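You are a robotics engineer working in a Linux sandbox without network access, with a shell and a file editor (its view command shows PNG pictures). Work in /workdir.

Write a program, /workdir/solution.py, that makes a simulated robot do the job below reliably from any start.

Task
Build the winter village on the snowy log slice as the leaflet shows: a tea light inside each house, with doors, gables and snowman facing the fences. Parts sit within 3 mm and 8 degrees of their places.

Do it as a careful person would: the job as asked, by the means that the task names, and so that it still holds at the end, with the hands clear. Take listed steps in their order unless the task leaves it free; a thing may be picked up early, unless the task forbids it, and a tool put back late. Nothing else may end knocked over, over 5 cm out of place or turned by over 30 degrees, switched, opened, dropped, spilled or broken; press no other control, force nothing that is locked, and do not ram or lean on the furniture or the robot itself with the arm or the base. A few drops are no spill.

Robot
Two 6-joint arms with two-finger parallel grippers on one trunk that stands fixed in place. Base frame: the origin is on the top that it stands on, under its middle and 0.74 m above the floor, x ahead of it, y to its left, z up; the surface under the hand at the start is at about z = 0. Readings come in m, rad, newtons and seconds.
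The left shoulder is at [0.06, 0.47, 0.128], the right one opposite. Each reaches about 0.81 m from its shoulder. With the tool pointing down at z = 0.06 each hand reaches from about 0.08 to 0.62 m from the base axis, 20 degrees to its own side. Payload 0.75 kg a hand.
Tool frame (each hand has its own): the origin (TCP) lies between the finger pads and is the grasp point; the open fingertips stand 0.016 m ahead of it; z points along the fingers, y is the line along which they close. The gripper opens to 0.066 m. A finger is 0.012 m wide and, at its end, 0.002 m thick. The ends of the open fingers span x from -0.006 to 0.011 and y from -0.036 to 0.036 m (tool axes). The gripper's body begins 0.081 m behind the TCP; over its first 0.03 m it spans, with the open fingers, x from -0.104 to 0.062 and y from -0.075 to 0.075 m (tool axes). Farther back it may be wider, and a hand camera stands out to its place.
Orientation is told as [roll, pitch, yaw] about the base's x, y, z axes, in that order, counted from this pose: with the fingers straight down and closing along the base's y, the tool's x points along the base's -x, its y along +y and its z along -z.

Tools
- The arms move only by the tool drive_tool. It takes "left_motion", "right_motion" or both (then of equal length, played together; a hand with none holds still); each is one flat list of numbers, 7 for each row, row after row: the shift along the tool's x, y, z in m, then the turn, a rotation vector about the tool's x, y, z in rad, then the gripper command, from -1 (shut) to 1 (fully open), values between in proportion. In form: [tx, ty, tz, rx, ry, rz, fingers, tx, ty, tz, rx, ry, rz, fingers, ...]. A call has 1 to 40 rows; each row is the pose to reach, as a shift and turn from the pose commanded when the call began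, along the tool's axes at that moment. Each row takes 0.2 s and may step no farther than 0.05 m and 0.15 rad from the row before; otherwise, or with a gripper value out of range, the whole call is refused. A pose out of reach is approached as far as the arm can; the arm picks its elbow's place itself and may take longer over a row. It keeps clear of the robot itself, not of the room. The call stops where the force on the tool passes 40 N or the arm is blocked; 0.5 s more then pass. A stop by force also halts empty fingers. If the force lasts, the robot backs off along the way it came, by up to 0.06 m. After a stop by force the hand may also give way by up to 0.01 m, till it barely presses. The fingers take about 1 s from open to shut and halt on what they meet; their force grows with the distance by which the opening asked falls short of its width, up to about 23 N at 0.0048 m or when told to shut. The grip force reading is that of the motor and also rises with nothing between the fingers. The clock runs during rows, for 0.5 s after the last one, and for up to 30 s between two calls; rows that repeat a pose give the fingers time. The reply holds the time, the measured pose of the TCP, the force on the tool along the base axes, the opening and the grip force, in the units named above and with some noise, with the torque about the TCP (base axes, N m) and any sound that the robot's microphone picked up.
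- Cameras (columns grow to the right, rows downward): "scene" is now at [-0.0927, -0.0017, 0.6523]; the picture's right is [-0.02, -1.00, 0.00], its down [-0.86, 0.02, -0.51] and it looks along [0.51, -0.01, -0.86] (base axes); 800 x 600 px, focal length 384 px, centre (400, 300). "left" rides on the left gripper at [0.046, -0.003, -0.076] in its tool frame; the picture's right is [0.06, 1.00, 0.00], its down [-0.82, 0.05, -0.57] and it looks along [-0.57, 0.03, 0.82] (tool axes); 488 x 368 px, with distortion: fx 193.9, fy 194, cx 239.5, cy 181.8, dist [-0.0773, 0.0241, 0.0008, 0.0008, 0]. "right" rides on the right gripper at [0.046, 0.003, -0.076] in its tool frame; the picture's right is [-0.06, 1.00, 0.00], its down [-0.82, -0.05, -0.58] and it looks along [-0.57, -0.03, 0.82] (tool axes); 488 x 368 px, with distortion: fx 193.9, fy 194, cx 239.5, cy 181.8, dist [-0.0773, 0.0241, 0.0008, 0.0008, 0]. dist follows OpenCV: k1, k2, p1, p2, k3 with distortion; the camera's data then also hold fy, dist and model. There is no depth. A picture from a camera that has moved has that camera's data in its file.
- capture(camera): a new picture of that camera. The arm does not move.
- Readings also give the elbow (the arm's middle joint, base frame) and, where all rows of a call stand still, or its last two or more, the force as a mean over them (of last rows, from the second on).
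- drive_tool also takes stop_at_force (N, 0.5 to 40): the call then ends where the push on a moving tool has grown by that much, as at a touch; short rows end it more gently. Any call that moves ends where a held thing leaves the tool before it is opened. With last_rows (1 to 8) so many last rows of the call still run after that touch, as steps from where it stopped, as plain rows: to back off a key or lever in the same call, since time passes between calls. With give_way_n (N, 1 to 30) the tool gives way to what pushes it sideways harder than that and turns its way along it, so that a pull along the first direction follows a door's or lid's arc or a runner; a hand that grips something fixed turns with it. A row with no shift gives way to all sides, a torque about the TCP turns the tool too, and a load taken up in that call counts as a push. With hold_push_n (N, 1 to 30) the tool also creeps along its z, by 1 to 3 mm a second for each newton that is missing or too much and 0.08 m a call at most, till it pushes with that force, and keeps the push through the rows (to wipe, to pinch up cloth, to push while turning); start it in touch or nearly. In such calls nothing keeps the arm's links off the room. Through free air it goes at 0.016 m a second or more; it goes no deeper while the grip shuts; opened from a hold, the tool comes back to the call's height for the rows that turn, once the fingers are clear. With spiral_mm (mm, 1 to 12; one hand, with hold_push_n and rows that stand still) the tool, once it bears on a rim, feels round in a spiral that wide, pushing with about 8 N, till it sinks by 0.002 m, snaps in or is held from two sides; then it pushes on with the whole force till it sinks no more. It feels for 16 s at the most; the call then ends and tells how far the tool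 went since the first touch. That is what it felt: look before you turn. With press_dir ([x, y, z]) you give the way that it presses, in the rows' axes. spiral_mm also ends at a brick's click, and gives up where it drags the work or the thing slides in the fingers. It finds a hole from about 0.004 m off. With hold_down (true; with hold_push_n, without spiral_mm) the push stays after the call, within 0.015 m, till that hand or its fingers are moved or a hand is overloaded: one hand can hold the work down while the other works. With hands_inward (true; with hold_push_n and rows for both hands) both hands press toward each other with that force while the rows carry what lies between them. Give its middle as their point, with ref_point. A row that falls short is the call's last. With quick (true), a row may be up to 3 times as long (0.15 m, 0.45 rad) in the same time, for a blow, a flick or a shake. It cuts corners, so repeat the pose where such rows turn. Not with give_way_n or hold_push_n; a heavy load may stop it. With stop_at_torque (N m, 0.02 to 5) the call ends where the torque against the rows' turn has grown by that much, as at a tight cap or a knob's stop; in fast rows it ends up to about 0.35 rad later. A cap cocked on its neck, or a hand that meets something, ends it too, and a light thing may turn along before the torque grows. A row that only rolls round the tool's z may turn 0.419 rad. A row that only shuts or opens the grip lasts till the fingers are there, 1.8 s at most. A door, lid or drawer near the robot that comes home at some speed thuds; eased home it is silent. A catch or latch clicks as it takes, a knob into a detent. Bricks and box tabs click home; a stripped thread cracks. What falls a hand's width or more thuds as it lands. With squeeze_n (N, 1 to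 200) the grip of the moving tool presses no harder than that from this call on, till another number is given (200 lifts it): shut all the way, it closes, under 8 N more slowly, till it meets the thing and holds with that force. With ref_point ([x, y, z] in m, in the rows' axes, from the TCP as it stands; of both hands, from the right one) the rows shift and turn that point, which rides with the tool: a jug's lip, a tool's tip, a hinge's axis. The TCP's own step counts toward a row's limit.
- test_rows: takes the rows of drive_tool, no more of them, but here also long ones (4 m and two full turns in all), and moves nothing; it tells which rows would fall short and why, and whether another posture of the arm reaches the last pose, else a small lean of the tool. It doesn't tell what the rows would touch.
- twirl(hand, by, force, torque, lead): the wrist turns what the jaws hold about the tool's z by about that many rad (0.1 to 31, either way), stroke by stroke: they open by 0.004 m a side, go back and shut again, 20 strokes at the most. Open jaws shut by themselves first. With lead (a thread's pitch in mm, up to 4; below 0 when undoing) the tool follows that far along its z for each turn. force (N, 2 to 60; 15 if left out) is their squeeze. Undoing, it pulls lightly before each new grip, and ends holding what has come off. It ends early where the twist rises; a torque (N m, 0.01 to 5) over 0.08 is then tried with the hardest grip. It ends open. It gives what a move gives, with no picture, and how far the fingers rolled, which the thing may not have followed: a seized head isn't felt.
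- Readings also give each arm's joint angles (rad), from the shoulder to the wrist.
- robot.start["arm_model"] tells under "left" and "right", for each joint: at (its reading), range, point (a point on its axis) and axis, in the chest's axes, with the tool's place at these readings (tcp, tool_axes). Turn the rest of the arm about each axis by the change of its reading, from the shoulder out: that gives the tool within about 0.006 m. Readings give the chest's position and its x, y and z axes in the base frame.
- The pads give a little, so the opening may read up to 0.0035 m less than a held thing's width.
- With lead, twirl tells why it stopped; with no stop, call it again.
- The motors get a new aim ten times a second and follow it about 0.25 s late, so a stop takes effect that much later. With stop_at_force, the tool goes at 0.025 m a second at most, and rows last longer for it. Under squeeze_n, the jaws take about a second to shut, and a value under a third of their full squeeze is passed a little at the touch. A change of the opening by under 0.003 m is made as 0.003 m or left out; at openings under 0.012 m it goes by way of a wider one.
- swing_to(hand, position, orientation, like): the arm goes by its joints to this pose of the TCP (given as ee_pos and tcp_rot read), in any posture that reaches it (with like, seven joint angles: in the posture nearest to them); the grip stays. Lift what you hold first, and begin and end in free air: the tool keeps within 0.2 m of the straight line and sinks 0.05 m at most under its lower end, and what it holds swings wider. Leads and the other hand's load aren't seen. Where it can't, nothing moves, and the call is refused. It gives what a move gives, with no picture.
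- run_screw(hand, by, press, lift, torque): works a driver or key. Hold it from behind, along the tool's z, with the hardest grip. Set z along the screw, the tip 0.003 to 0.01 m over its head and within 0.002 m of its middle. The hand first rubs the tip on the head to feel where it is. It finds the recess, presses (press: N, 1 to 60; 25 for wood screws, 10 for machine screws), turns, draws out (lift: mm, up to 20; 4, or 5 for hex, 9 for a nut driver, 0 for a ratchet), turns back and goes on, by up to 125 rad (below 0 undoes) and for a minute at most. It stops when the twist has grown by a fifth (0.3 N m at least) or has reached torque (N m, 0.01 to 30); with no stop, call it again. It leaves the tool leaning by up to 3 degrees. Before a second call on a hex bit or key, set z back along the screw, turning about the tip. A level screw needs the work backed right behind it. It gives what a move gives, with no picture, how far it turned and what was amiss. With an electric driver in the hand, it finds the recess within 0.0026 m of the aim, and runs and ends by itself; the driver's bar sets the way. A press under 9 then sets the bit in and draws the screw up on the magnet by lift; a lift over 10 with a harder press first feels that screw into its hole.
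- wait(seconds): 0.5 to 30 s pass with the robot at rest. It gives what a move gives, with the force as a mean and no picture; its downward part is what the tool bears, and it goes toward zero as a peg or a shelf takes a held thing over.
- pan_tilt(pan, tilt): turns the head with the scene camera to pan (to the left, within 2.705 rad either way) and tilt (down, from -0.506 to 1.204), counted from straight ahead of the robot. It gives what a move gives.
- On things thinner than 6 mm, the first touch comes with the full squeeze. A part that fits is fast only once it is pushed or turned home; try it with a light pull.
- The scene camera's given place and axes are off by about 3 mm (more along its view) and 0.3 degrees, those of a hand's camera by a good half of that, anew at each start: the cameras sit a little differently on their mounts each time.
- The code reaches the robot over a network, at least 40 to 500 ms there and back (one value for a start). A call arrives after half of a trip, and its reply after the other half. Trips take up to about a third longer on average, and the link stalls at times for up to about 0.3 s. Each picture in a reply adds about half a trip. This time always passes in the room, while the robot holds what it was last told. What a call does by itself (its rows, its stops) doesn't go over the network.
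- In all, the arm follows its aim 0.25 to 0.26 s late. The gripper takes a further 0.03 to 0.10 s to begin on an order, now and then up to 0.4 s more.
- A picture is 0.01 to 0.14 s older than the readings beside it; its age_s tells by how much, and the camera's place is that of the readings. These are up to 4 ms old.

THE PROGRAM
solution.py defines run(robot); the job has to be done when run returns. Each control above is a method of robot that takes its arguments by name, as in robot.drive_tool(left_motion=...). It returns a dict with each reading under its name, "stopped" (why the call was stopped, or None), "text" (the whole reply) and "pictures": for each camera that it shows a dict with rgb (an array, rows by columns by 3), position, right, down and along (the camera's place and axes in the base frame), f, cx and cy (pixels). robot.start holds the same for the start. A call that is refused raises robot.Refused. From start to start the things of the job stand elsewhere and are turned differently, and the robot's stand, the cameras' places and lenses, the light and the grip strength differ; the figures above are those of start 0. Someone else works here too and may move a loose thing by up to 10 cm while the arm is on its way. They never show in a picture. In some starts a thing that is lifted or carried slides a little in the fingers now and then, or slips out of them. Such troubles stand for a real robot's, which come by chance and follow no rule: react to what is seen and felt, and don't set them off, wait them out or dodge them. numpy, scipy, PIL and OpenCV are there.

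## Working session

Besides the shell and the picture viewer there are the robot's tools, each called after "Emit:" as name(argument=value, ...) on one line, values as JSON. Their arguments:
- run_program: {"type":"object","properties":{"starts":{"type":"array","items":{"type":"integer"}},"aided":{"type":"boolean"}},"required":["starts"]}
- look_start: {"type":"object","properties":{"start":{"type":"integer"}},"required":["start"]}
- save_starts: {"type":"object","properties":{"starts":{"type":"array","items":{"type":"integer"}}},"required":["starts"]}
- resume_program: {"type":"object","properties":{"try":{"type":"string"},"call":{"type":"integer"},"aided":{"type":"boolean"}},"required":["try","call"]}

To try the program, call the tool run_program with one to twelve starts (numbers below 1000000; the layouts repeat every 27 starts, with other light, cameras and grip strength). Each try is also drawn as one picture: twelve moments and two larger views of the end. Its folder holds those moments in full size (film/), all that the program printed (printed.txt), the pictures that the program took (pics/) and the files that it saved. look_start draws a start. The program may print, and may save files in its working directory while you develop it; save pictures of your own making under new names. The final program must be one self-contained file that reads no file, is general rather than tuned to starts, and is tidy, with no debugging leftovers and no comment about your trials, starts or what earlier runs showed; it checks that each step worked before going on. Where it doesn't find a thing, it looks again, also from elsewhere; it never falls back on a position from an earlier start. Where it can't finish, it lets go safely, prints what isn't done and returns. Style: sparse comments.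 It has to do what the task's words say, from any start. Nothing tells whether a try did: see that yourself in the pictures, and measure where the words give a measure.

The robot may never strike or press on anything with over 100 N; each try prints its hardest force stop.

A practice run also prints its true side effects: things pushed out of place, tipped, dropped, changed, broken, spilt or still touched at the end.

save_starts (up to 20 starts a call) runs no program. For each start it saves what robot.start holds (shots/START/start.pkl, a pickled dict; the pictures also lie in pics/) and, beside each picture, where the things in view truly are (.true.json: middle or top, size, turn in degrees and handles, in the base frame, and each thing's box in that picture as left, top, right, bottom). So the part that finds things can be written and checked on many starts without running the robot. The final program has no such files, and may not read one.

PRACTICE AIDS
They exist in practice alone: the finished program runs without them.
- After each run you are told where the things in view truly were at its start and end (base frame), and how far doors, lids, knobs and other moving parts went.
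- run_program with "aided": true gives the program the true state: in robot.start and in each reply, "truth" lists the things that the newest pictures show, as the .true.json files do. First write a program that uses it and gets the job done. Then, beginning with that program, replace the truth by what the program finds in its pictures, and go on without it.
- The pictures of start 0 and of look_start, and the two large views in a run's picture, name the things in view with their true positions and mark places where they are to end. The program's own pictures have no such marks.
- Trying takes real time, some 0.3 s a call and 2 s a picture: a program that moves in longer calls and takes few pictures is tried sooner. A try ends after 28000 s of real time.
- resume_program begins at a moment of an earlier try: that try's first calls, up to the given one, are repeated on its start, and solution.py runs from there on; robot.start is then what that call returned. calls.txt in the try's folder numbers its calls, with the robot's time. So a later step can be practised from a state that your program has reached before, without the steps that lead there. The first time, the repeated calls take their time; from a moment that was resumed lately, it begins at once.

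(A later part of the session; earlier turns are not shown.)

```bash
cd /workdir; cat src/a_geom.py src/b_models.py
```

```text
"""Builds the winter village on the log slice. Lengths are in mm, angles in rad."""
import itertools
from collections import Counter
from contextlib import suppress
from functools import cached_property

import cv2
import numpy as np
from scipy.optimize import least_squares
from scipy.spatial import cKDTree
from scipy.spatial.transform import Rotation

DEG = np.pi / 180
X, Y, Z = np.eye(3)
RANDOM = np.random.default_rng(0)


# ---------------------------------------------------------------- rigid motions

def pose(R=np.eye(3), p=(0, 0, 0)):
    R, p = np.asarray(R, float), np.asarray(p, float)
    T = np.zeros(np.broadcast_shapes(R.shape[:-2], p.shape[:-1]) + (4, 4))
    T[..., :3, :3], T[..., :3, 3], T[..., 3, 3] = R, p, 1
    return T


def rot(v):
    v = np.asarray(v, float)
    return Rotation.from_rotvec(v.reshape(-1, 3)).as_matrix().reshape(v.shape + (3,))


def turn(axis, angle):
    return pose(rot(np.multiply.outer(angle, axis)))


def shift(p):
    return pose(p=p)


def inv(T):
    R = np.swapaxes(T[..., :3, :3], -1, -2)
    return pose(R, -(R @ T[..., :3, 3:])[..., 0])


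def apply(T, P):
    return P @ np.swapaxes(T[..., :3, :3], -1, -2) + T[..., None, :3, 3]


def point(T, p):
    return T[..., :3, :3] @ p + T[..., :3, 3]


def from_twist(v):
    return pose(rot(v[..., 3:]), v[..., :3])


def twist(T):
    return np.r_[T[:3, 3], Rotation.from_matrix(T[:3, :3]).as_rotvec()]


def rigid(T):
    """The same pose, rid of rounding errors."""
    return from_twist(twist(T))


def offset(A, B, at):
    """How a point of frame A has to shift, and the frame to turn, to get to B."""
    R = B[..., :3, :3] @ np.swapaxes(A[..., :3, :3], -1, -2)
    return np.concatenate([point(B, at) - point(A, at), Rotation.from_matrix(R).as_rotvec()], -1)


def norm(v):
    return np.linalg.norm(v, axis=-1)


def unit(v):
    return v / np.maximum(norm(v), 1e-9)[..., None]


def spread(*s):
    """Standard deviations of a twist: three in mm, three in degrees."""
    return np.r_[s[:3], np.multiply(s[3:], DEG)]


def tilt_of(T):
    return np.arccos(np.clip(T[..., 2, 2], -1, 1))


def yaw_of(T):
    return np.arctan2(T[..., 1, 0] - T[..., 0, 1], T[..., 0, 0] + T[..., 1, 1])


def facing(direction):
    """The least turn that takes z to this direction."""
    return turn(unit(np.cross(Z, direction) + 1e-8 * X), np.arccos(np.clip(direction[2], -1, 1)))


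def circle(n):
    a = np.arange(n) * 2 * np.pi / n
    return np.c_[np.cos(a), np.sin(a)]


# ---------------------------------------------------------------- shapes

(BOARD, TABLE, WHITE, CREAM, SNOW, RED, BLUE, YELLOW, BLACK, BARK, RUST, WOOD, HOLE, FIR, TEAL, GREEN, ORANGE, DARK,
 OTHER) = range(19)

# In log units: brightness, red over blue and green over both; their spreads; the slopes between them.
PALETTE = np.float32([
    [4.8, -.112, -.004, .28, .034, .014, -.06, -.012, 0], [4.7, .162, -.011, .42, .048, .015, -.05, -.02, 0],
    [5.45, .012, .003, .38, .044, .014, -.046, -.013, .07], [5.1, .092, .02, .42, .04, .014, -.054, -.007, .1],
    [5.8, .005, -.004, .26, .04, .015, -.05, -.018, 0], [4.35, .78, -.345, .42, .19, .046, -.155, .013, -.37],
    [4.5, -.55, -.012, .42, .19, .028, .06, .007, -.04], [5.1, .52, .125, .4, .15, .036, -.11, .014, .25],
    [4, 0, -.01, .32, .08, .02, 0, 0, 0], [4.2, .235, -.034, .32, .085, .018, .1, 0, -.03],
    [4.6, .49, -.036, .3, .075, .016, -.09, 0, .066], [5.05, .41, .023, .42, .13, .021, -.077, 0, .077],
    [5.25, .31, .03, .38, .08, .015, .066, .01, .138], [4.2, -.039, .144, .42, .05, .056, 0, -.022, -.14],
    [4.3, -.33, .225, .5, .13, .03, -.1, -.025, -.457], [4.7, -.39, .3, .35, .1, .025, -.2, -.033, -.44],
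    [5, .7, 0, .38, .2, .04, 0, 0, 0], [4, .22, .04, .3, .13, .08, 0, .04, -.2], [4.6, 0, 0, 1, .4, .2, 0, 0, 0]])
BOARD_RGB, BRISTLES = np.array([100, 107, 115]), (FIR, TEAL)
TELLING = np.float32([{YELLOW: 2.5, BLACK: .5}.get(material, 1) for material in range(len(PALETTE))])
SCATTER = np.arange(1, 301)[:, None] * [.7548777, .5698403] % 1
DIRECTIONS = (turn(Z, np.arange(140) * 2.399963) @ turn(Y, np.arccos(np.linspace(.993, -.993, 140))))[:, :3, 2]


def cast(quads, rays):
    """Depth and index of the nearest face on each ray from the origin."""
    normal = np.cross(quads[:, 2] - quads[:, 0], quads[:, 3] - quads[:, 1])
    offset = (normal * quads[:, 0]).sum(1)
    front = np.flatnonzero(offset < 0)
    if not len(front) or not len(rays):
        return np.full(len(rays), np.inf), np.zeros(len(rays), int)
    q, rays = quads[front], rays.astype(np.float32)
    sides = np.cross(q, np.roll(q, -1, 1)).astype(np.float32)
    near = rays @ (normal[front] / offset[front, None]).astype(np.float32).T
    for k in range(4):
        near *= rays @ sides[:, k].T <= 0
    best = near.argmax(1)
    near = near[np.arange(len(rays)), best]
    return np.where(near > 0, 1 / np.maximum(near, 1e-9), np.inf), front[best]


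class Mesh:
    """Quads with their material and, for painted marks, the material beneath."""

    def __init__(self, *groups, trust=1.):
        self.trust = trust
        faces = [f for g in groups for f in g]
        self.quads = np.array([f[0] for f in faces], float)
        self.material = np.array([f[1] for f in faces])
        self.beneath = np.array([f[2] for f in faces])
        self.corners = np.unique(self.quads.reshape(-1, 3).round(2), axis=0)
        self.centre = (self.corners.min(0) + self.corners.max(0)) / 2
        self.radius = norm(self.corners - self.centre).max()
        self.normal = unit(np.cross(self.quads[:, 2] - self.quads[:, 0], self.quads[:, 3] - self.quads[:, 1]))
        self.solid = self.quads[self.beneath < 0]

    @cached_property
    def edges(self):
        """Directed edges: their ends, their face, the face across them and whether they show face-on."""
        owner = {}
        for f, quad in enumerate(self.quads.round(2).tolist()):
            for a, b in zip(quad, quad[1:] + quad[:1]):
                if a != b:
                    owner[tuple(a), tuple(b)] = f
        face = np.array(list(owner.values()))
        twin = np.array([owner.get((b, a), -1) for a, b in owner])
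        crease = ((self.normal[face] * self.normal[twin]).sum(1) < .7) & ~np.isin(self.material[face], BRISTLES)
        sharp = (twin < 0) | (face < twin) & (crease | (self.material[face] != self.material[twin]))
        return np.array(list(owner)), face, twin, sharp

    @cached_property
    def skin(self):
        """Points all over the surface, some 3 mm apart."""
        points = []
        for a, b, c, d in self.solid:
            u = np.linspace(0, 1, 2 + int(max(norm(b - a), norm(c - d)) / 2.5))[:, None, None]
            v = np.linspace(0, 1, 2 + int(max(norm(d - a), norm(c - b)) / 2.5))[:, None]
            points.append(((1 - v) * (a + u * (b - a)) + v * (d + u * (c - d))).reshape(-1, 3))
        return thinned(np.concatenate([self.corners] + points), 2)

    @cached_property
    def looks(self):
        """From each of the directions: evenly spread points that show, their materials and the area in view."""
        points, materials, areas = [], [], []
        for direction in DIRECTIONS:
            eye = shift(self.centre + 900 * direction) @ facing(-direction)
            quads = apply(inv(eye), self.quads)
            flat_view = (quads[..., :2] / quads[..., 2:]).reshape(-1, 2)
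            rays = level(flat_view.min(0) + SCATTER * np.ptp(flat_view, axis=0), 1)
            depth, face = cast(quads, rays)
            hit = np.resize(np.flatnonzero(depth < np.inf), 72)
            points.append(apply(eye, rays[hit] * depth[hit, None]))
            materials.append(self.material[face[hit]])
            areas.append((depth < np.inf).mean() * np.ptp(flat_view, axis=0).prod() * 900 ** 2)
        return np.float32(points), np.array(materials), np.array(areas)


def thinned(points, cell):
    return points[np.unique(np.floor(points / cell), axis=0, return_index=True)[1]]


def moved(faces, T):
    return [(apply(T, np.array(q, float)), m, b) for q, m, b in faces]


def around(faces, quarters):
    return [f for k in quarters for f in moved(faces, turn(Z, k * np.pi / 2))]


def skinned(rings, materials):
    """Faces between successive anticlockwise rings."""
    return [(np.array([a[i - 1], a[i], b[i], b[i - 1]]), m, -1)
            for a, b, m in zip(rings, rings[1:], materials) for i in range(len(a))]


def flat(ring, material, beneath=-1):
    return [([ring[0], ring[i], ring[i + 1], ring[min(i + 2, len(ring) - 1)]], material, beneath)
            for i in range(1, len(ring) - 1, 2)]


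def level(outline, z):
    return np.c_[outline, np.full(len(outline), z)]


SQUARE = np.array([[1., 1], [-1, 1], [-1, -1], [1, -1]])
ROUND = circle(20) * 1.008
OVAL = circle(12) * 1.02


def loft(outline, material, *profile):
    """A body whose outline is scaled along (size, height[, material from there on]) steps."""
    materials = list(itertools.accumulate(profile, lambda m, p: p[2] if len(p) > 2 else m, initial=material))[1:]
    rings = [level(outline * p[0], p[1]) for p in profile]
    faces = skinned(rings, materials)
    if (rings[0] != rings[-1]).any():
        faces += flat(rings[0][::-1], material) + flat(rings[-1], materials[-1])
    return faces


def block(material, x, y, z, top=None):
    outline = SQUARE * np.r_[np.diff(x), np.diff(y)] / 2 + [np.mean(x), np.mean(y)]
    return loft(outline, material, (1, z[0]), (1, z[1], material if top is None else top))


def upright(outline, x):
    """An anticlockwise (y, z) outline on the plane at x."""
    return np.c_[np.full(len(outline), x), outline]


def plate(outline, half, material, face=None):
    rings = [upright(outline, -half), upright(outline, half)]
    face = material if face is None else face
    return skinned(rings, [material]) + flat(rings[0][::-1], face) + flat(rings[1], face)


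def mark(outline, size, at, x, material, beneath):
    return flat(upright(outline * size + at, x + .05), material, beneath)


def ball(radius, height, angles):
    return [(radius * np.cos(a * DEG), height + radius * np.sin(a * DEG)) for a in angles]


def house_mesh(colour):
    def windows(y):
        return [f for s in (-y, y) for f in mark(OVAL if colour == CREAM else SQUARE, (5.2, 5.8), (s, 27.7), 24, YELLOW, colour)]
    return Mesh(loft(SQUARE, colour, (21, 0), (24, 0), (24, 46), (21, 46), (21, 0)), around(windows(9.6), (0, 1, 3)),
                around(windows(15.4) + mark(SQUARE, (6.5, 13), (0, 16), 24, DARK, colour), [2]))


def roof_mesh(colour):
    slab = plate(np.array([[27.8, 6], [29.3, 7.8], [0, 39.5], [0, 36.3]]), 25.5, WHITE)
    return Mesh(loft(SQUARE, WOOD, (20.4, 0), (20.4, 6)), plate(np.array([[-27.5, 6], [27.5, 6], [0, 36]]), 25, WHITE, colour),
                around(slab + mark(OVAL, (5, 5), (0, 17), 25, YELLOW, colour), (0, 2)))


def fir_mesh(colour, radius, height):
    return Mesh(loft(ROUND, WOOD, (8, 0), (8, 17.5)),
                loft(OVAL, colour, (.7 * radius, 21), (radius, 25), (.6 * radius, .5 * height + 12), (2, height)), trust=.5)


def snowman_mesh():
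    def ahead(faces, height, heading=0):
        return moved(faces, shift(height * Z) @ turn(Z, heading * DEG) @ turn(Y, -np.pi / 2))

    face = ahead(loft(circle(6), ORANGE, (1.5, 7.5), (.5, 14.5)), 40)
    for radius, height, heading in ((8.8, 42.5, -23), (8.8, 42.5, 23), (12.3, 25.5, 0), (12.4, 19, 0)):
        face += ahead(loft(circle(6), BLACK, *ball(1.2, radius, (-30, 10, 60))), height, heading)
    return Mesh(face, loft(ROUND, WHITE, (9.8, 0), *ball(12.9, 22, (-38, -12, 12, 36, 54)), (7.3, 32.6, RED), (8.8, 33),
                           (8.8, 34.6), (7, 35.2, WHITE), *ball(9, 41, (-12, 10)), (7.9, 45.1, BLACK), (9.6, 45.2),
                           (9.6, 46.6), (6.2, 46.7), (6.2, 56)))


def fence_mesh():
    picket = loft(SQUARE, RUST, ((2, 3), 11), ((2, 3), 30.5), ((2, .1), 34))
    picket = [(q, WOOD if np.cross(q[2] - q[0], q[3] - q[1])[2] > 1 else m, b) for q, m, b in picket]
    return Mesh(block(RUST, (-2, 2), (-28, 28), (0, 11)), *[moved(picket, shift(y * Y)) for y in range(-25, 26, 10)],
                *[block(RUST, (-1.9, 1.9), (-22, 22), z) for z in ((14.5, 18), (25, 28))])


MESHES = {
    'tea light': Mesh(loft(ROUND, WHITE, (17.5, 0), (17.5, 18), (15.5, 20)),
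                      loft(OVAL, YELLOW, (2, 22), (3.7, 26), (3.4, 30), (1, 36))),
    'red house': house_mesh(RED), 'white house': house_mesh(CREAM), 'blue house': house_mesh(BLUE),
    'red roof': roof_mesh(RED), 'white roof': roof_mesh(CREAM), 'blue roof': roof_mesh(BLUE),
    'tower': Mesh(loft(SQUARE, CREAM, (13, 0), (13, 84.5)), loft(SQUARE, WOOD, (5, 84.5), (5, 91)),
                  around(mark(OVAL, (7, 7), (0, 74), 13, BLUE, CREAM)
                         + mark(OVAL, (4.2, 7.5), (0, 50), 13, YELLOW, CREAM), range(4))),
    'spire': Mesh(loft(SQUARE, DARK, (14.5, 0), (14.5, 12, GREEN), (7, 21), (.8, 52)),
                  loft(OVAL, YELLOW, *ball(2.4, 54.5, (-70, -25, 25, 70)))),
    'green fir': fir_mesh(FIR, 18, 82.5), 'teal fir': fir_mesh(TEAL, 14.5, 60),
    'lamp': Mesh(loft(OVAL, BLACK, (7, 0), (7, 12), (2, 20), (2, 50), (5.5, 52, YELLOW), (7.8, 66.4, BLACK), (8.7, 66.5),
                      (.5, 74))),
    'snowman': snowman_mesh(), 'fence': fence_mesh(),
}

# The slice's frame is at the middle of its top; x points away from the fences.
SLICE_SIZE, SLICE_HEIGHT, CHAMFER, BOARD_HEIGHT, RACK_HEIGHT = np.array([110, 155]), 30, 1.6, 12, 20
RECESSES = {
    'red': ((20, 88), SQUARE * 24.6), 'white': ((60, 12), SQUARE * 24.6), 'blue': ((18, -94), SQUARE * 24.6),
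    'tower': ((68, -42), SQUARE * 13.5), 'back': ((76, 68), ROUND * 8.5), 'left': ((-36, 112), ROUND * 8.5),
    'right': ((-42, -108), ROUND * 8.5), 'lamp': ((-16, -30), ROUND * 7.5), 'snowman': ((-20, 22), ROUND * 10.5),
    'left slot': ((-72, 48), SQUARE * (2.55, 28.6)), 'right slot': ((-72, -48), SQUARE * (2.55, 28.6)),
}
SNOW_LINE = circle(36) * SLICE_SIZE * (.97 + .022 * circle(36)[:, :1])
SLICE = Mesh(loft(circle(36) * SLICE_SIZE + [2, 0], BARK, (1, -SLICE_HEIGHT), (1, -CHAMFER, WOOD)),
             flat(level(SNOW_LINE, 0), SNOW, WOOD), trust=.03)
HOLES = Mesh(*[flat(level(outline + at, .05 - CHAMFER), HOLE, SNOW) for at, outline in RECESSES.values()])

# The board's frame is on the table, under the middle of the slice's place.
BOARD_POSE, BOARD_X, BOARD_Y = shift([330, 0, 0]), (-170, 150), (-400, 400)
RACKS = (((-132, -108), (-383, -217)), ((-28, 8), (-288, -188)), ((-38, -2), (187, 223)), ((-28, 8), (257, 293)))
BOARD_MESH = Mesh(block(WOOD, BOARD_X, BOARD_Y, (0, BOARD_HEIGHT), BOARD), *[block(WOOD, *r, (BOARD_HEIGHT, RACK_HEIGHT)) for r in RACKS], trust=.5)

LEAFLET_POSE = shift([173, 0, 0]) @ turn(Y, 24 * DEG)
LEAFLET = Mesh(moved(block(WHITE, (0, 3), (-215, 215), (0, 304)), LEAFLET_POSE), trust=0)
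# Middle and half size of what overhangs the table: the leaflet, and the window from its sill up.
OVERHANGS = (LEAFLET_POSE @ shift([8, 0, 152]), (10, 211, 154)), (shift([350, 330, 556]), (42, 460, 400))
TABLE_MESH = Mesh(block(TABLE, (-430, 350), (-640, 630), (-5, 0)), trust=0)
ARM_BASES = Mesh(*[moved(loft(OVAL, OTHER, (104, 0), (104, 22), (80, 23), (80, 95), (60, 100), (60, 200)), shift([60, y, 0]))
                   for y in (-470, 470)], loft(OVAL, OTHER, (48, 0), (48, 20), (26, 25), (26, 300)))

# The hand, in the tool's frame; PAD is the middle of the finger pads.
FINGER = Mesh(skinned([np.array([[x1, y1, z], [x0, y1, z], [x0, 0, z], [x1, 0, z]]) for z, x0, x1, y1 in (
    (-81, -25, 21, 24), (-56, -33, 31, 24), (-40, -28, 22, 23), (-20, -18, 14, 17), (0, -9, 11, 9), (16.5, -2, 8, 2))],
    [OTHER] * 5))
HAND = Mesh(block(OTHER, (-38, 25), (-75, 75), (-110, -81)), block(OTHER, (30, 62), (-22, 22), (-110, -70)),
            block(OTHER, (-115, -30), (-27, 27), (-145, -95)), block(OTHER, (-38, 38), (-38, 38), (-230, -110)))
FINGER_POINTS = np.r_[thinned(FINGER.skin[FINGER.skin[:, 2] > -10], 4), thinned(FINGER.skin, 9), FINGER.corners]
FINGER_TIP = FINGER.corners[FINGER.corners[:, 2] > 16]
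HAND_POINTS = np.r_[thinned(HAND.skin, 18), HAND.corners]
PAD, OPEN = np.array([3, 0, 10.5]), 66


def both(finger, width):
    one = finger + np.multiply.outer(width, Y / 2)[..., None, :]
    return np.concatenate([one, one * [1, -1, 1]], np.ndim(width))
```

```bash
cd /workdir; cat src/c_vision.py
```

```text
# ---------------------------------------------------------------- pictures

class View:
    """A picture without its lens distortion, and the camera's pose."""

    def __init__(self, picture, T, blockers=()):
        self.T, self.f, self.mid = T, picture['f'], np.array([picture['cx'], picture['cy']])
        self.rgb = np.ascontiguousarray(picture['rgb'])
        self.size = np.array(self.rgb.shape[1::-1])
        if picture.get('dist') is not None:
            given, plain = (np.array([[self.f, 0, self.mid[0]], [0, fy, self.mid[1]], [0, 0, 1]])
                            for fy in (picture['fy'], self.f))
            maps = cv2.initUndistortRectifyMap(given, np.array(picture['dist']), None, plain, tuple(self.size), cv2.CV_32FC1)
            self.rgb = cv2.remap(self.rgb, *maps, cv2.INTER_CUBIC)
        self.grey = self.rgb.astype(np.float32)
        self.free = np.zeros(self.rgb.shape[:2], np.uint8)
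        self.free[3:-3, 3:-3] = 1
        self.colours = None
        for quads in blockers:
            self.block(quads)

    @cached_property
    def smooth(self):
        """The picture without the bristles and snow specks of the firs."""
        return cv2.medianBlur(cv2.medianBlur(self.rgb, 7), 7).astype(np.float32)

    def pixels(self, P):
        """Where points in the camera's frame lie in the picture."""
        return P[..., :2] * (self.f / np.maximum(P[..., 2:], 3)) + self.mid

    def rays(self, uv):
        return np.c_[(uv - self.mid) / self.f, np.ones(len(uv))]

    def index(self, uv):
        ij = np.clip(uv + .5, 0, self.size - 1).astype(np.int32)
        return ij[..., 1] * self.size[0] + ij[..., 0]

    def shows(self, P):
        P = apply(inv(self.T), P)
        return (self.free.ravel()[self.index(self.pixels(P))] > 0) & (P[..., 2] > 10)

    def cover(self, quads, grow=0):
        mask = np.zeros_like(self.free)
        quads = apply(inv(self.T), quads)
        for q in np.clip(self.pixels(quads[quads[..., 2].max(1) > 3]), -2e4, 2e4):
            cv2.fillConvexPoly(mask, (q * 8).astype(np.int32), 1, shift=3)
        return cv2.dilate(mask, np.ones((2 * grow + 1,) * 2, np.uint8)) > 0

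    def block(self, quads):
        self.free[self.cover(quads, 3)] = 0

    def classify(self, board_points, tint=None):
        """How well each pixel suits each material, with the board as the measure of light and colour cast."""
        seen = board_points[self.shows(board_points)]
        pixels = self.grey.reshape(-1, 3)
        samples = pixels[self.index(self.pixels(apply(inv(self.T), seen)))]
        samples = samples[(samples[:, 2] > 1.04 * samples[:, 0]) & (samples[:, 1] < 215)] / BOARD_RGB
        if tint is None:
            tint = unit(np.median(samples, 0) if len(samples) > 12 else np.ones(3))
        samples = samples[norm(unit(samples) - tint) < .04]
        self.tint, gain = tint, tint * np.median(norm(samples if len(samples) > 8 else pixels[::50] / BOARD_RGB))
        r, g, b = np.log(cv2.GaussianBlur(self.grey, (0, 0), .6).reshape(-1, 3) / gain.astype(np.float32) + 20).T
        shade = np.where(pixels[:, 1] > 245, 5.7, (r + g + b) / 3), r - b, g - (r + b) / 2
        odds = []
        for row in PALETTE:
            light, warm, green = (feature - mean for feature, mean in zip(shade, row))
            far = (light / row[3]) ** 2 + ((warm - row[6] * light) / row[4]) ** 2
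            far = 1 + (far + ((green - row[7] * light - row[8] * warm) / row[5]) ** 2) / 5
            odds.append(row[3:6].prod() ** -.6 / (far * far * far))
        self.colours = np.minimum(400 * np.array(odds) / np.max(odds, 0), 255).astype(np.uint8)
        self.known = self.colours[[BOARD, TABLE]].max(0)
        self.depth = np.where(self.free.ravel(), 5000, -5000).astype(np.int16)

    def suits(self, material, at):
        return self.colours[material, at] * np.float32(1 / 255)

    def trace(self, mesh, T, at):
        """The depth and the face of a body at these pixels."""
        return cast(apply(inv(self.T) @ T, mesh.quads), self.rays(np.c_[at % self.size[0], at // self.size[0]]))

    def explain(self, mesh, T):
        """Marks the pixels that this body accounts for, and what it hides."""
        at = np.flatnonzero(self.cover(apply(T, mesh.quads), 1))
        for part in np.array_split(at, 1 + len(at) // 8000):
            self.depth[part] = np.minimum(self.depth[part], self.trace(mesh, T, part)[0])
        self.known[at] = np.maximum(self.known[at], self.colours[:, at][np.unique(mesh.material)].max(0))


def faces_before(view, bodies, rays):
    """The solid faces, in the camera's frame, of those bodies that may lie on the rays."""
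    axis = unit(unit(rays).mean(0))
    cone = np.arccos(np.clip(unit(rays) @ axis, -1, 1)).max()
    faces = [np.zeros((0, 4, 3))]
    for mesh, T in bodies:
        T = inv(view.T) @ T
        centre = point(T, mesh.centre)
        if np.arccos(unit(centre) @ axis * .999999) < cone + np.arcsin(min(1, mesh.radius / norm(centre))) * 1.05:
            faces.append(apply(T, mesh.solid))
    return np.concatenate(faces)


def outline_of(mesh, T, step):
    """Points (camera frame) on the edges that face the camera, their direction, span and the materials beside them."""
    ends, face, twin, sharp = mesh.edges
    eye = inv(T)[:3, 3]
    facing = (mesh.normal * unit(eye - mesh.quads[:, 0])).sum(1)
    rim = (facing[twin] <= 0) | (twin < 0)
    drawn = (facing[face] > np.where(twin < 0, .15, 0)) & (rim | sharp & (facing[face] > .08) & (facing[twin] > .08))
    face, twin, rim = face[drawn], twin[drawn], rim[drawn]
    a, b = np.moveaxis(apply(T, ends[drawn]), 1, 0)
    length = norm(unit(a) - unit(b)) / step
    count = np.ceil(length).astype(int)
    i = np.repeat(np.arange(len(a)), count)
    u = (np.arange(len(i)) - np.repeat(np.cumsum(count) - count, count) + .5) / count[i]
    outer = np.where(rim, mesh.beneath[face], mesh.material[twin])
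    return a[i] + u[:, None] * (b - a)[i], (b - a)[i], mesh.trust * length[i] / count[i], mesh.material[face][i], outer[i]


class Contour:
    """The visible edges of bodies in a view, and the picture's edges that lie near each of their points."""

    def __init__(self, view, bodies, others, reach):
        camera = inv(view.T)
        found = [outline_of(mesh, camera @ T, (3 if mesh.radius < 100 else 5) / view.f) for mesh, T in bodies]
        P, along, span, inner, outer = (np.concatenate(a) for a in zip(*found))
        keep = np.flatnonzero((view.free.ravel()[view.index(view.pixels(P))] > 0) & (P[:, 2] > 10))
        if len(keep):
            rays = P[keep] / P[keep, 2:]
            keep = keep[cast(faces_before(view, bodies + others, rays), rays)[0] > P[keep, 2] - 1.5]
        self.view, self.P, self.span = view, P[keep], span[keep]
        self.inner, self.outer = inner[keep], outer[keep]
        self.uv = view.pixels(self.P)
        tangent = unit(view.pixels(self.P + .01 * unit(along[keep])) - self.uv)
        self.normal = tangent @ [[0, 1], [-1, 0]]
        self.world = apply(view.T, self.P)
        if len(keep):
            self.scan(tangent, int(np.ceil(reach)))

    def scan(self, tangent, reach):
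        view = self.view
        s = np.arange(-reach - 2, reach + 2.1, .5)
        lines = self.uv[:, None] + s[:, None] * self.normal[:, None]
        beside, bristly = np.float32([lines + k * tangent[:, None] for k in (-1, 0, 1)]), np.isin(self.inner, BRISTLES)
        left, mid, right = samples = np.array([cv2.remap(view.grey, at, None, cv2.INTER_CUBIC) for at in beside])
        if bristly.any():
            samples[:, bristly] = [cv2.remap(view.smooth, at[bristly], None, cv2.INTER_CUBIC) for at in beside]
        profile = (left + mid + right) / 3
        across = norm(profile[:, 2:] - profile[:, :-2])
        slant = norm(right - left)[:, 1:-1] / 2
        before, peak, after = across[:, 2:-4], across[:, 3:-3], across[:, 4:-2]
        at = view.index(lines)
        free = view.free.ravel()[at]
        is_peak = (peak >= before) & (peak > after) & (free[:, 2:-6] & free[:, 6:-2] > 0)
        self.offset = s[4:-4] + .25 * (before - after) / np.minimum(before - 2 * peak + after, -1e-6) * is_peak
        # Bright faces glare over their edges.
        near, far = profile[:, 2:-6, 1], profile[:, 6:-2, 1]
        self.offset += .3 * (far - near) / (far + near + 1) + .15 * np.sign(far - near) * (np.maximum(far, near) > 250)
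        floor = 3 + .025 * norm(profile[:, 4:-4])
        self.strength = is_peak * peak ** 2 / (peak ** 2 + floor ** 2 + 4 * slant[:, 3:-3] ** 2)
        if view.colours is not None:
            inner, outer = (view.suits(m[:, None], at) for m in (self.inner, self.outer))
            a, b = np.s_[:, 1:-7], np.s_[:, 7:-1]
            fits = np.where((self.inner == self.outer)[:, None], .6 * np.minimum(inner[a], inner[b]),
                            np.maximum(inner[a] * (1 - .7 * inner[b]), (self.outer >= 0)[:, None] * outer[b] * (1 - .7 * outer[a])))
            self.strength *= .2 + .8 * fits

    def errors(self, M, width):
        """After the motion M: the points, how far the matching edges lie from them, and how well they match."""
        world = apply(M, self.world)
        P = apply(inv(self.view.T), world)
        gap = self.offset - ((self.view.pixels(P) - self.uv) * self.normal).sum(1)[:, None]
        weight = self.strength ** 2 * np.exp(-.5 * (gap / width) ** 2)
        total = weight.sum(1)
        slope = np.c_[self.normal, -(self.normal * P[:, :2]).sum(1) / P[:, 2]] * (self.view.f / P[:, 2:])
        return world, slope @ self.view.T[:3, :3].T, (weight * gap).sum(1) / (total + 1e-9), total / (total + .06)


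def refine(bodies, views, sigma, frame=None, others=(), widths=(5, 2.5, 1.3, .8), start=np.eye(4)):
    """Moves rigidly joined bodies onto the pictures' edges; sigma tells how far they may be off, in a frame.
    Returns the motion and what the pictures tell about it."""
    frame = shift(point(bodies[0][1], bodies[0][0].centre)) if frame is None else rigid(frame)
    M, seen = start, np.zeros((6, 6))
    for width in widths:
        contours = [Contour(v, [(mesh, M @ T) for mesh, T in bodies], list(others), 2.2 * width) for v in views]
        base = inv(M)
        for _ in range(4):
            seen, pull = np.zeros((6, 6)), np.zeros(6)
            for c in contours:
                if len(c.P):
                    world, slope, gap, weight = c.errors(M @ base, width)
                    slope = slope @ frame[:3, :3]
                    J = np.c_[slope, np.cross(apply(inv(frame), world), slope)]
                    weight = weight * c.span / (.3 + width ** 2)
                    seen += J.T @ (J * weight[:, None])
                    pull += J.T @ (gap * weight)
            step = np.linalg.solve(seen + np.diag(sigma ** -2), pull - twist(inv(frame) @ M @ frame) / sigma ** 2)
            M = rigid(frame @ from_twist(step) @ inv(frame) @ M)
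    return M, seen


def climb(score, sigma, rounds=6, count=300):
    """The best-scoring twist, found by sampling ever closer around the good ones."""
    mean, best = np.zeros(len(sigma)), np.zeros(len(sigma))
    for _ in range(rounds):
        tried = np.r_[[best], mean + RANDOM.standard_normal((count, len(sigma))) * sigma]
        good = tried[np.argsort(-score(tried))[:count // 8]]
        mean, best, sigma = good.mean(0), good[0], .25 * sigma + .75 * good.std(0)
    return best


def align_camera(view, bodies, sigma):
    """Corrects the view's pose by fixed bodies: by colour, then by edges. Returns what the edges tell of it."""
    rays = view.rays(np.argwhere(view.free[::10, ::10])[:, ::-1] * 10.)
    depth, face = cast(np.concatenate([apply(inv(view.T) @ T, mesh.quads) for mesh, T in bodies]), rays)
    hit = np.isfinite(depth)
    P, material = rays[hit] * depth[hit, None], np.concatenate([mesh.material for mesh, _ in bodies])[face[hit]]
    material = np.where(material == SNOW, WHITE, material)
    weight = 1 / np.sqrt(np.bincount(material)[material] + 20)

    def score(v):
        at = view.index(view.pixels(apply(from_twist(v), P)))
        return np.where(view.free.ravel()[at], view.suits(material, at), .5) @ weight

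    start = view.T @ from_twist(climb(score, sigma * [.3, .3, .3, 1, 1, 1])) @ inv(view.T)
    M, seen = refine(bodies, [view], sigma, view.T, widths=(6, 4, 2.5, 1.3, .8), start=start)
    view.T = inv(M) @ view.T
    return seen


# ---------------------------------------------------------------- finding things

def evidence(mesh, T, views, count=72):
    """For each pose, the area of the pictures that the body would newly account for."""
    points, materials, areas = mesh.looks
    gain = np.zeros(len(T))
    for view in views:
        C = np.float32(inv(view.T) @ T)
        centre = point(C, mesh.centre)
        i = np.flatnonzero((abs(view.pixels(centre) - view.mid) < .6 * view.size).all(1) & (centre[:, 2] > 30))
        look = (-(centre[i, None] @ C[i, :3, :3])[:, 0] @ DIRECTIONS.T).argmax(1)
        P = apply(C[i], points[look, :count])
        at = view.index(view.pixels(P))
        seen = view.depth[at] > P[..., 2] - 12
        weight = areas[look] * np.minimum(1, view.f * 1.6 / centre[i, 2])
        material = materials[look, :count]
        suits, known = view.suits(material, at), view.known[at] * np.float32(1 / 255)
        gain[i] += weight * (seen * TELLING[material] * (suits * (1 - known) - .5 * known * (1 - suits))).mean(1)
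    return gain


def occupied(views, spots):
    """Those of the spots where most views show something that is not yet accounted for."""
    odd, seen = np.zeros((2, len(spots)))
    for view in views:
        P = apply(inv(view.T), spots)
        at = view.index(view.pixels(P))
        shown = (view.depth[at] > P[:, 2]) & (P[:, 2] > 30)
        odd, seen = odd + shown * (view.known[at] < 128), seen + shown
    return spots[odd > .5 * seen + .2]


def varied(T, mesh, count):
    """The first of these poses that differ from one another, only a few for one place."""
    centres, upright, open_, kept = point(T, mesh.centre), T[:, 2, 2] > .9999, np.ones(len(T), bool), []
    crowd = np.zeros(len(T))
    while len(kept) < count and open_.any():
        i = open_.argmax()
        near = norm(centres - centres[i]) < 24
        crowd += near
        open_ &= (crowd < 3 + count // 12) & ~(near & (T[:, :3, 2] @ T[i, :3, 2] > .75) & (upright == upright[i]))
        kept.append(i)
    return T[kept]


def search(mesh, views, spots, ground):
    """The best poses of a body, bred from random ways to rest on the spots."""
    count, feet = 5000, thinned(mesh.corners, 10)
    lean = RANDOM.choice([0, 0, 0, 0, 20, 33, 90, 90, 103, 135, 180], count) * DEG
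    spin = RANDOM.integers(0, 4, count) * np.pi / 2 + (lean < 1) * RANDOM.uniform(0, 2, count)
    T = (shift(RANDOM.choice(spots, count) * [1, 1, -9]) @ turn(Z, RANDOM.uniform(0, 2 * np.pi, count)) @ turn(Y, lean)
         @ turn(Z, spin) @ shift(-mesh.centre))
    for keep, step, detail in ((48, 1, 18), (36, .9, 24), (24, .7, 36), (18, .6, 36), (12, .5, 48), (11, .4, 72),
                               (9, .25, 72), (8, .15, 72), (8, 0, 72)):
        P = apply(T, feet)
        floor = np.minimum(ground.height(P), BOARD_HEIGHT + SLICE_HEIGHT)
        sunk = (floor - P[..., 2]).max(1)
        T[:, 2, 3] += sunk - np.clip(sunk, -5, np.where(floor.max(1) > BOARD_HEIGHT, 10, 2))
        order = np.argsort(-evidence(mesh, T, views, detail) * (1 + .04 * T[:, 2, 2] + .04 * (T[:, 2, 2] > .9999)))
        T = varied(T[order], mesh, keep)
        if step:
            T = np.tile(T, (max(20, 360 // keep), 1, 1))
            change = RANDOM.standard_normal((len(T), 6)) * spread(6, 6, 4, 14, 14, 30) * step
            change *= RANDOM.random(change.shape) < [.7, .7, .5, .4, .4, .6]
            change[:keep] = 0
            centre = shift(point(T, mesh.centre))
            T = centre @ from_twist(change) @ inv(centre) @ T
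    return T


def likely_poses(mesh, T, view, frame, sigma):
    """Those of many poses, strewn around T in a frame, that suit the picture's colours best."""
    changes = RANDOM.standard_normal((3000, 6)) * sigma * RANDOM.uniform(.5, 2, (3000, 1))
    poses = frame @ from_twist(changes) @ inv(frame) @ T
    return poses[np.argsort(-evidence(mesh, poses, [view]))[:8]]


def agreement(bodies, views, others=()):
    """The length of the bodies' edges that the views confirm, and the length that should show."""
    found = due = 1e-6
    for view in views:
        contour = Contour(view, bodies, list(others), 2)
        if len(contour.P):
            found, due = found + contour.span @ contour.errors(np.eye(4), .7)[3], due + contour.span.sum()
    return np.array([found, due])


def likeness(mesh, T, views):
    """How well the pictures' colours suit the body, in log units."""
    total = 0
    for view in views:
        at = np.flatnonzero(view.cover(apply(T, mesh.solid), 1))
        depth, face = view.trace(mesh, T, at)
        seen = depth < view.depth[at] + 6
        suits = view.suits(mesh.material[face[seen]], at[seen])
        total += np.log(.1 + suits).sum() + .8 * seen.sum()
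    return total


def fitted(mesh, T, views, others, ground):
    """The pose that the edges give, upright where that suits nearly as well, and the share of edges confirmed."""
    views = [v for v in views if v.shows(point(T, mesh.centre)[None])[0]]
    T = refine([(mesh, T)], views, spread(4, 4, 4, 8, 8, 10), others=others, widths=(3, 2, 1.3, .8))[0] @ T
    share = np.divide(*agreement([(mesh, T)], views, others))
    centre = point(T, mesh.centre)
    floor = ground.height(centre)
    floor = BOARD_HEIGHT if floor == RACK_HEIGHT else floor
    if abs(T[2, 2]) > .96 and abs(centre[2] - mesh.centre[2] - floor) < 9:
        up = shift([*centre[:2], floor]) @ turn(Z, np.arctan2(T[1, 0], T[0, 0])) @ shift(mesh.centre * [-1, -1, 0])
        up = refine([(mesh, up)], views, spread(3, 3, .05, .02, .02, 8), others=others, widths=(2, 1.3, .8))[0] @ up
        up_share = np.divide(*agreement([(mesh, up)], views, others)) + .08
        if up_share > share:
            return up, up_share
    return T, share


def table_spots(ground, *heights):
    spots = level(np.mgrid[70:650:5, -580:580:5].reshape(2, -1).T, 0)
    spots[:, 2] = ground.height(spots)
    return np.concatenate([spots[spots[:, 2] < 50] + height * Z for height in heights])


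def find(kinds, views, others, ground):
    """Poses for as many of these kinds of part as show, the clearest first."""
    spots = table_spots(ground, 8, 22, 55)
    left, others, best, found, tried = list(kinds), list(others), {}, [], 0
    while left:
        kind = max(left, key=lambda k: best[k][0] if k in best else np.inf)
        mesh = MESHES[kind]
        if kind in best and best[kind][0] <= 25:
            if len(found) == tried:
                break
            best, tried = {}, len(found)
        elif kind in best and evidence(mesh, best[kind][2][None], views)[0] > .85 * best[kind][1]:
            T = best.pop(kind)[2]
            kind = max((k for k in left if k.split()[-1] == kind.split()[-1] == 'roof' or k == kind),
                       key=lambda k: likeness(MESHES[k], T, views))
            left.remove(kind)
            found.append((kind, T))
            others.append((MESHES[kind], T))
            for view in views:
                view.explain(MESHES[kind], T)
            continue
        spots = occupied(views, spots)
        best[kind] = 0, 0, None
        for T in search(mesh, views, spots, ground) if len(spots) else ():
            if .36 * evidence(mesh, T[None], views)[0] > best[kind][0]:
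                T, share = fitted(mesh, T, views, others, ground)
                gain = evidence(mesh, T[None], views)[0]
                best[kind] = max(best[kind], (gain * np.clip(share - .28, 0, .4), gain, T), key=lambda b: b[0])
    return found
```

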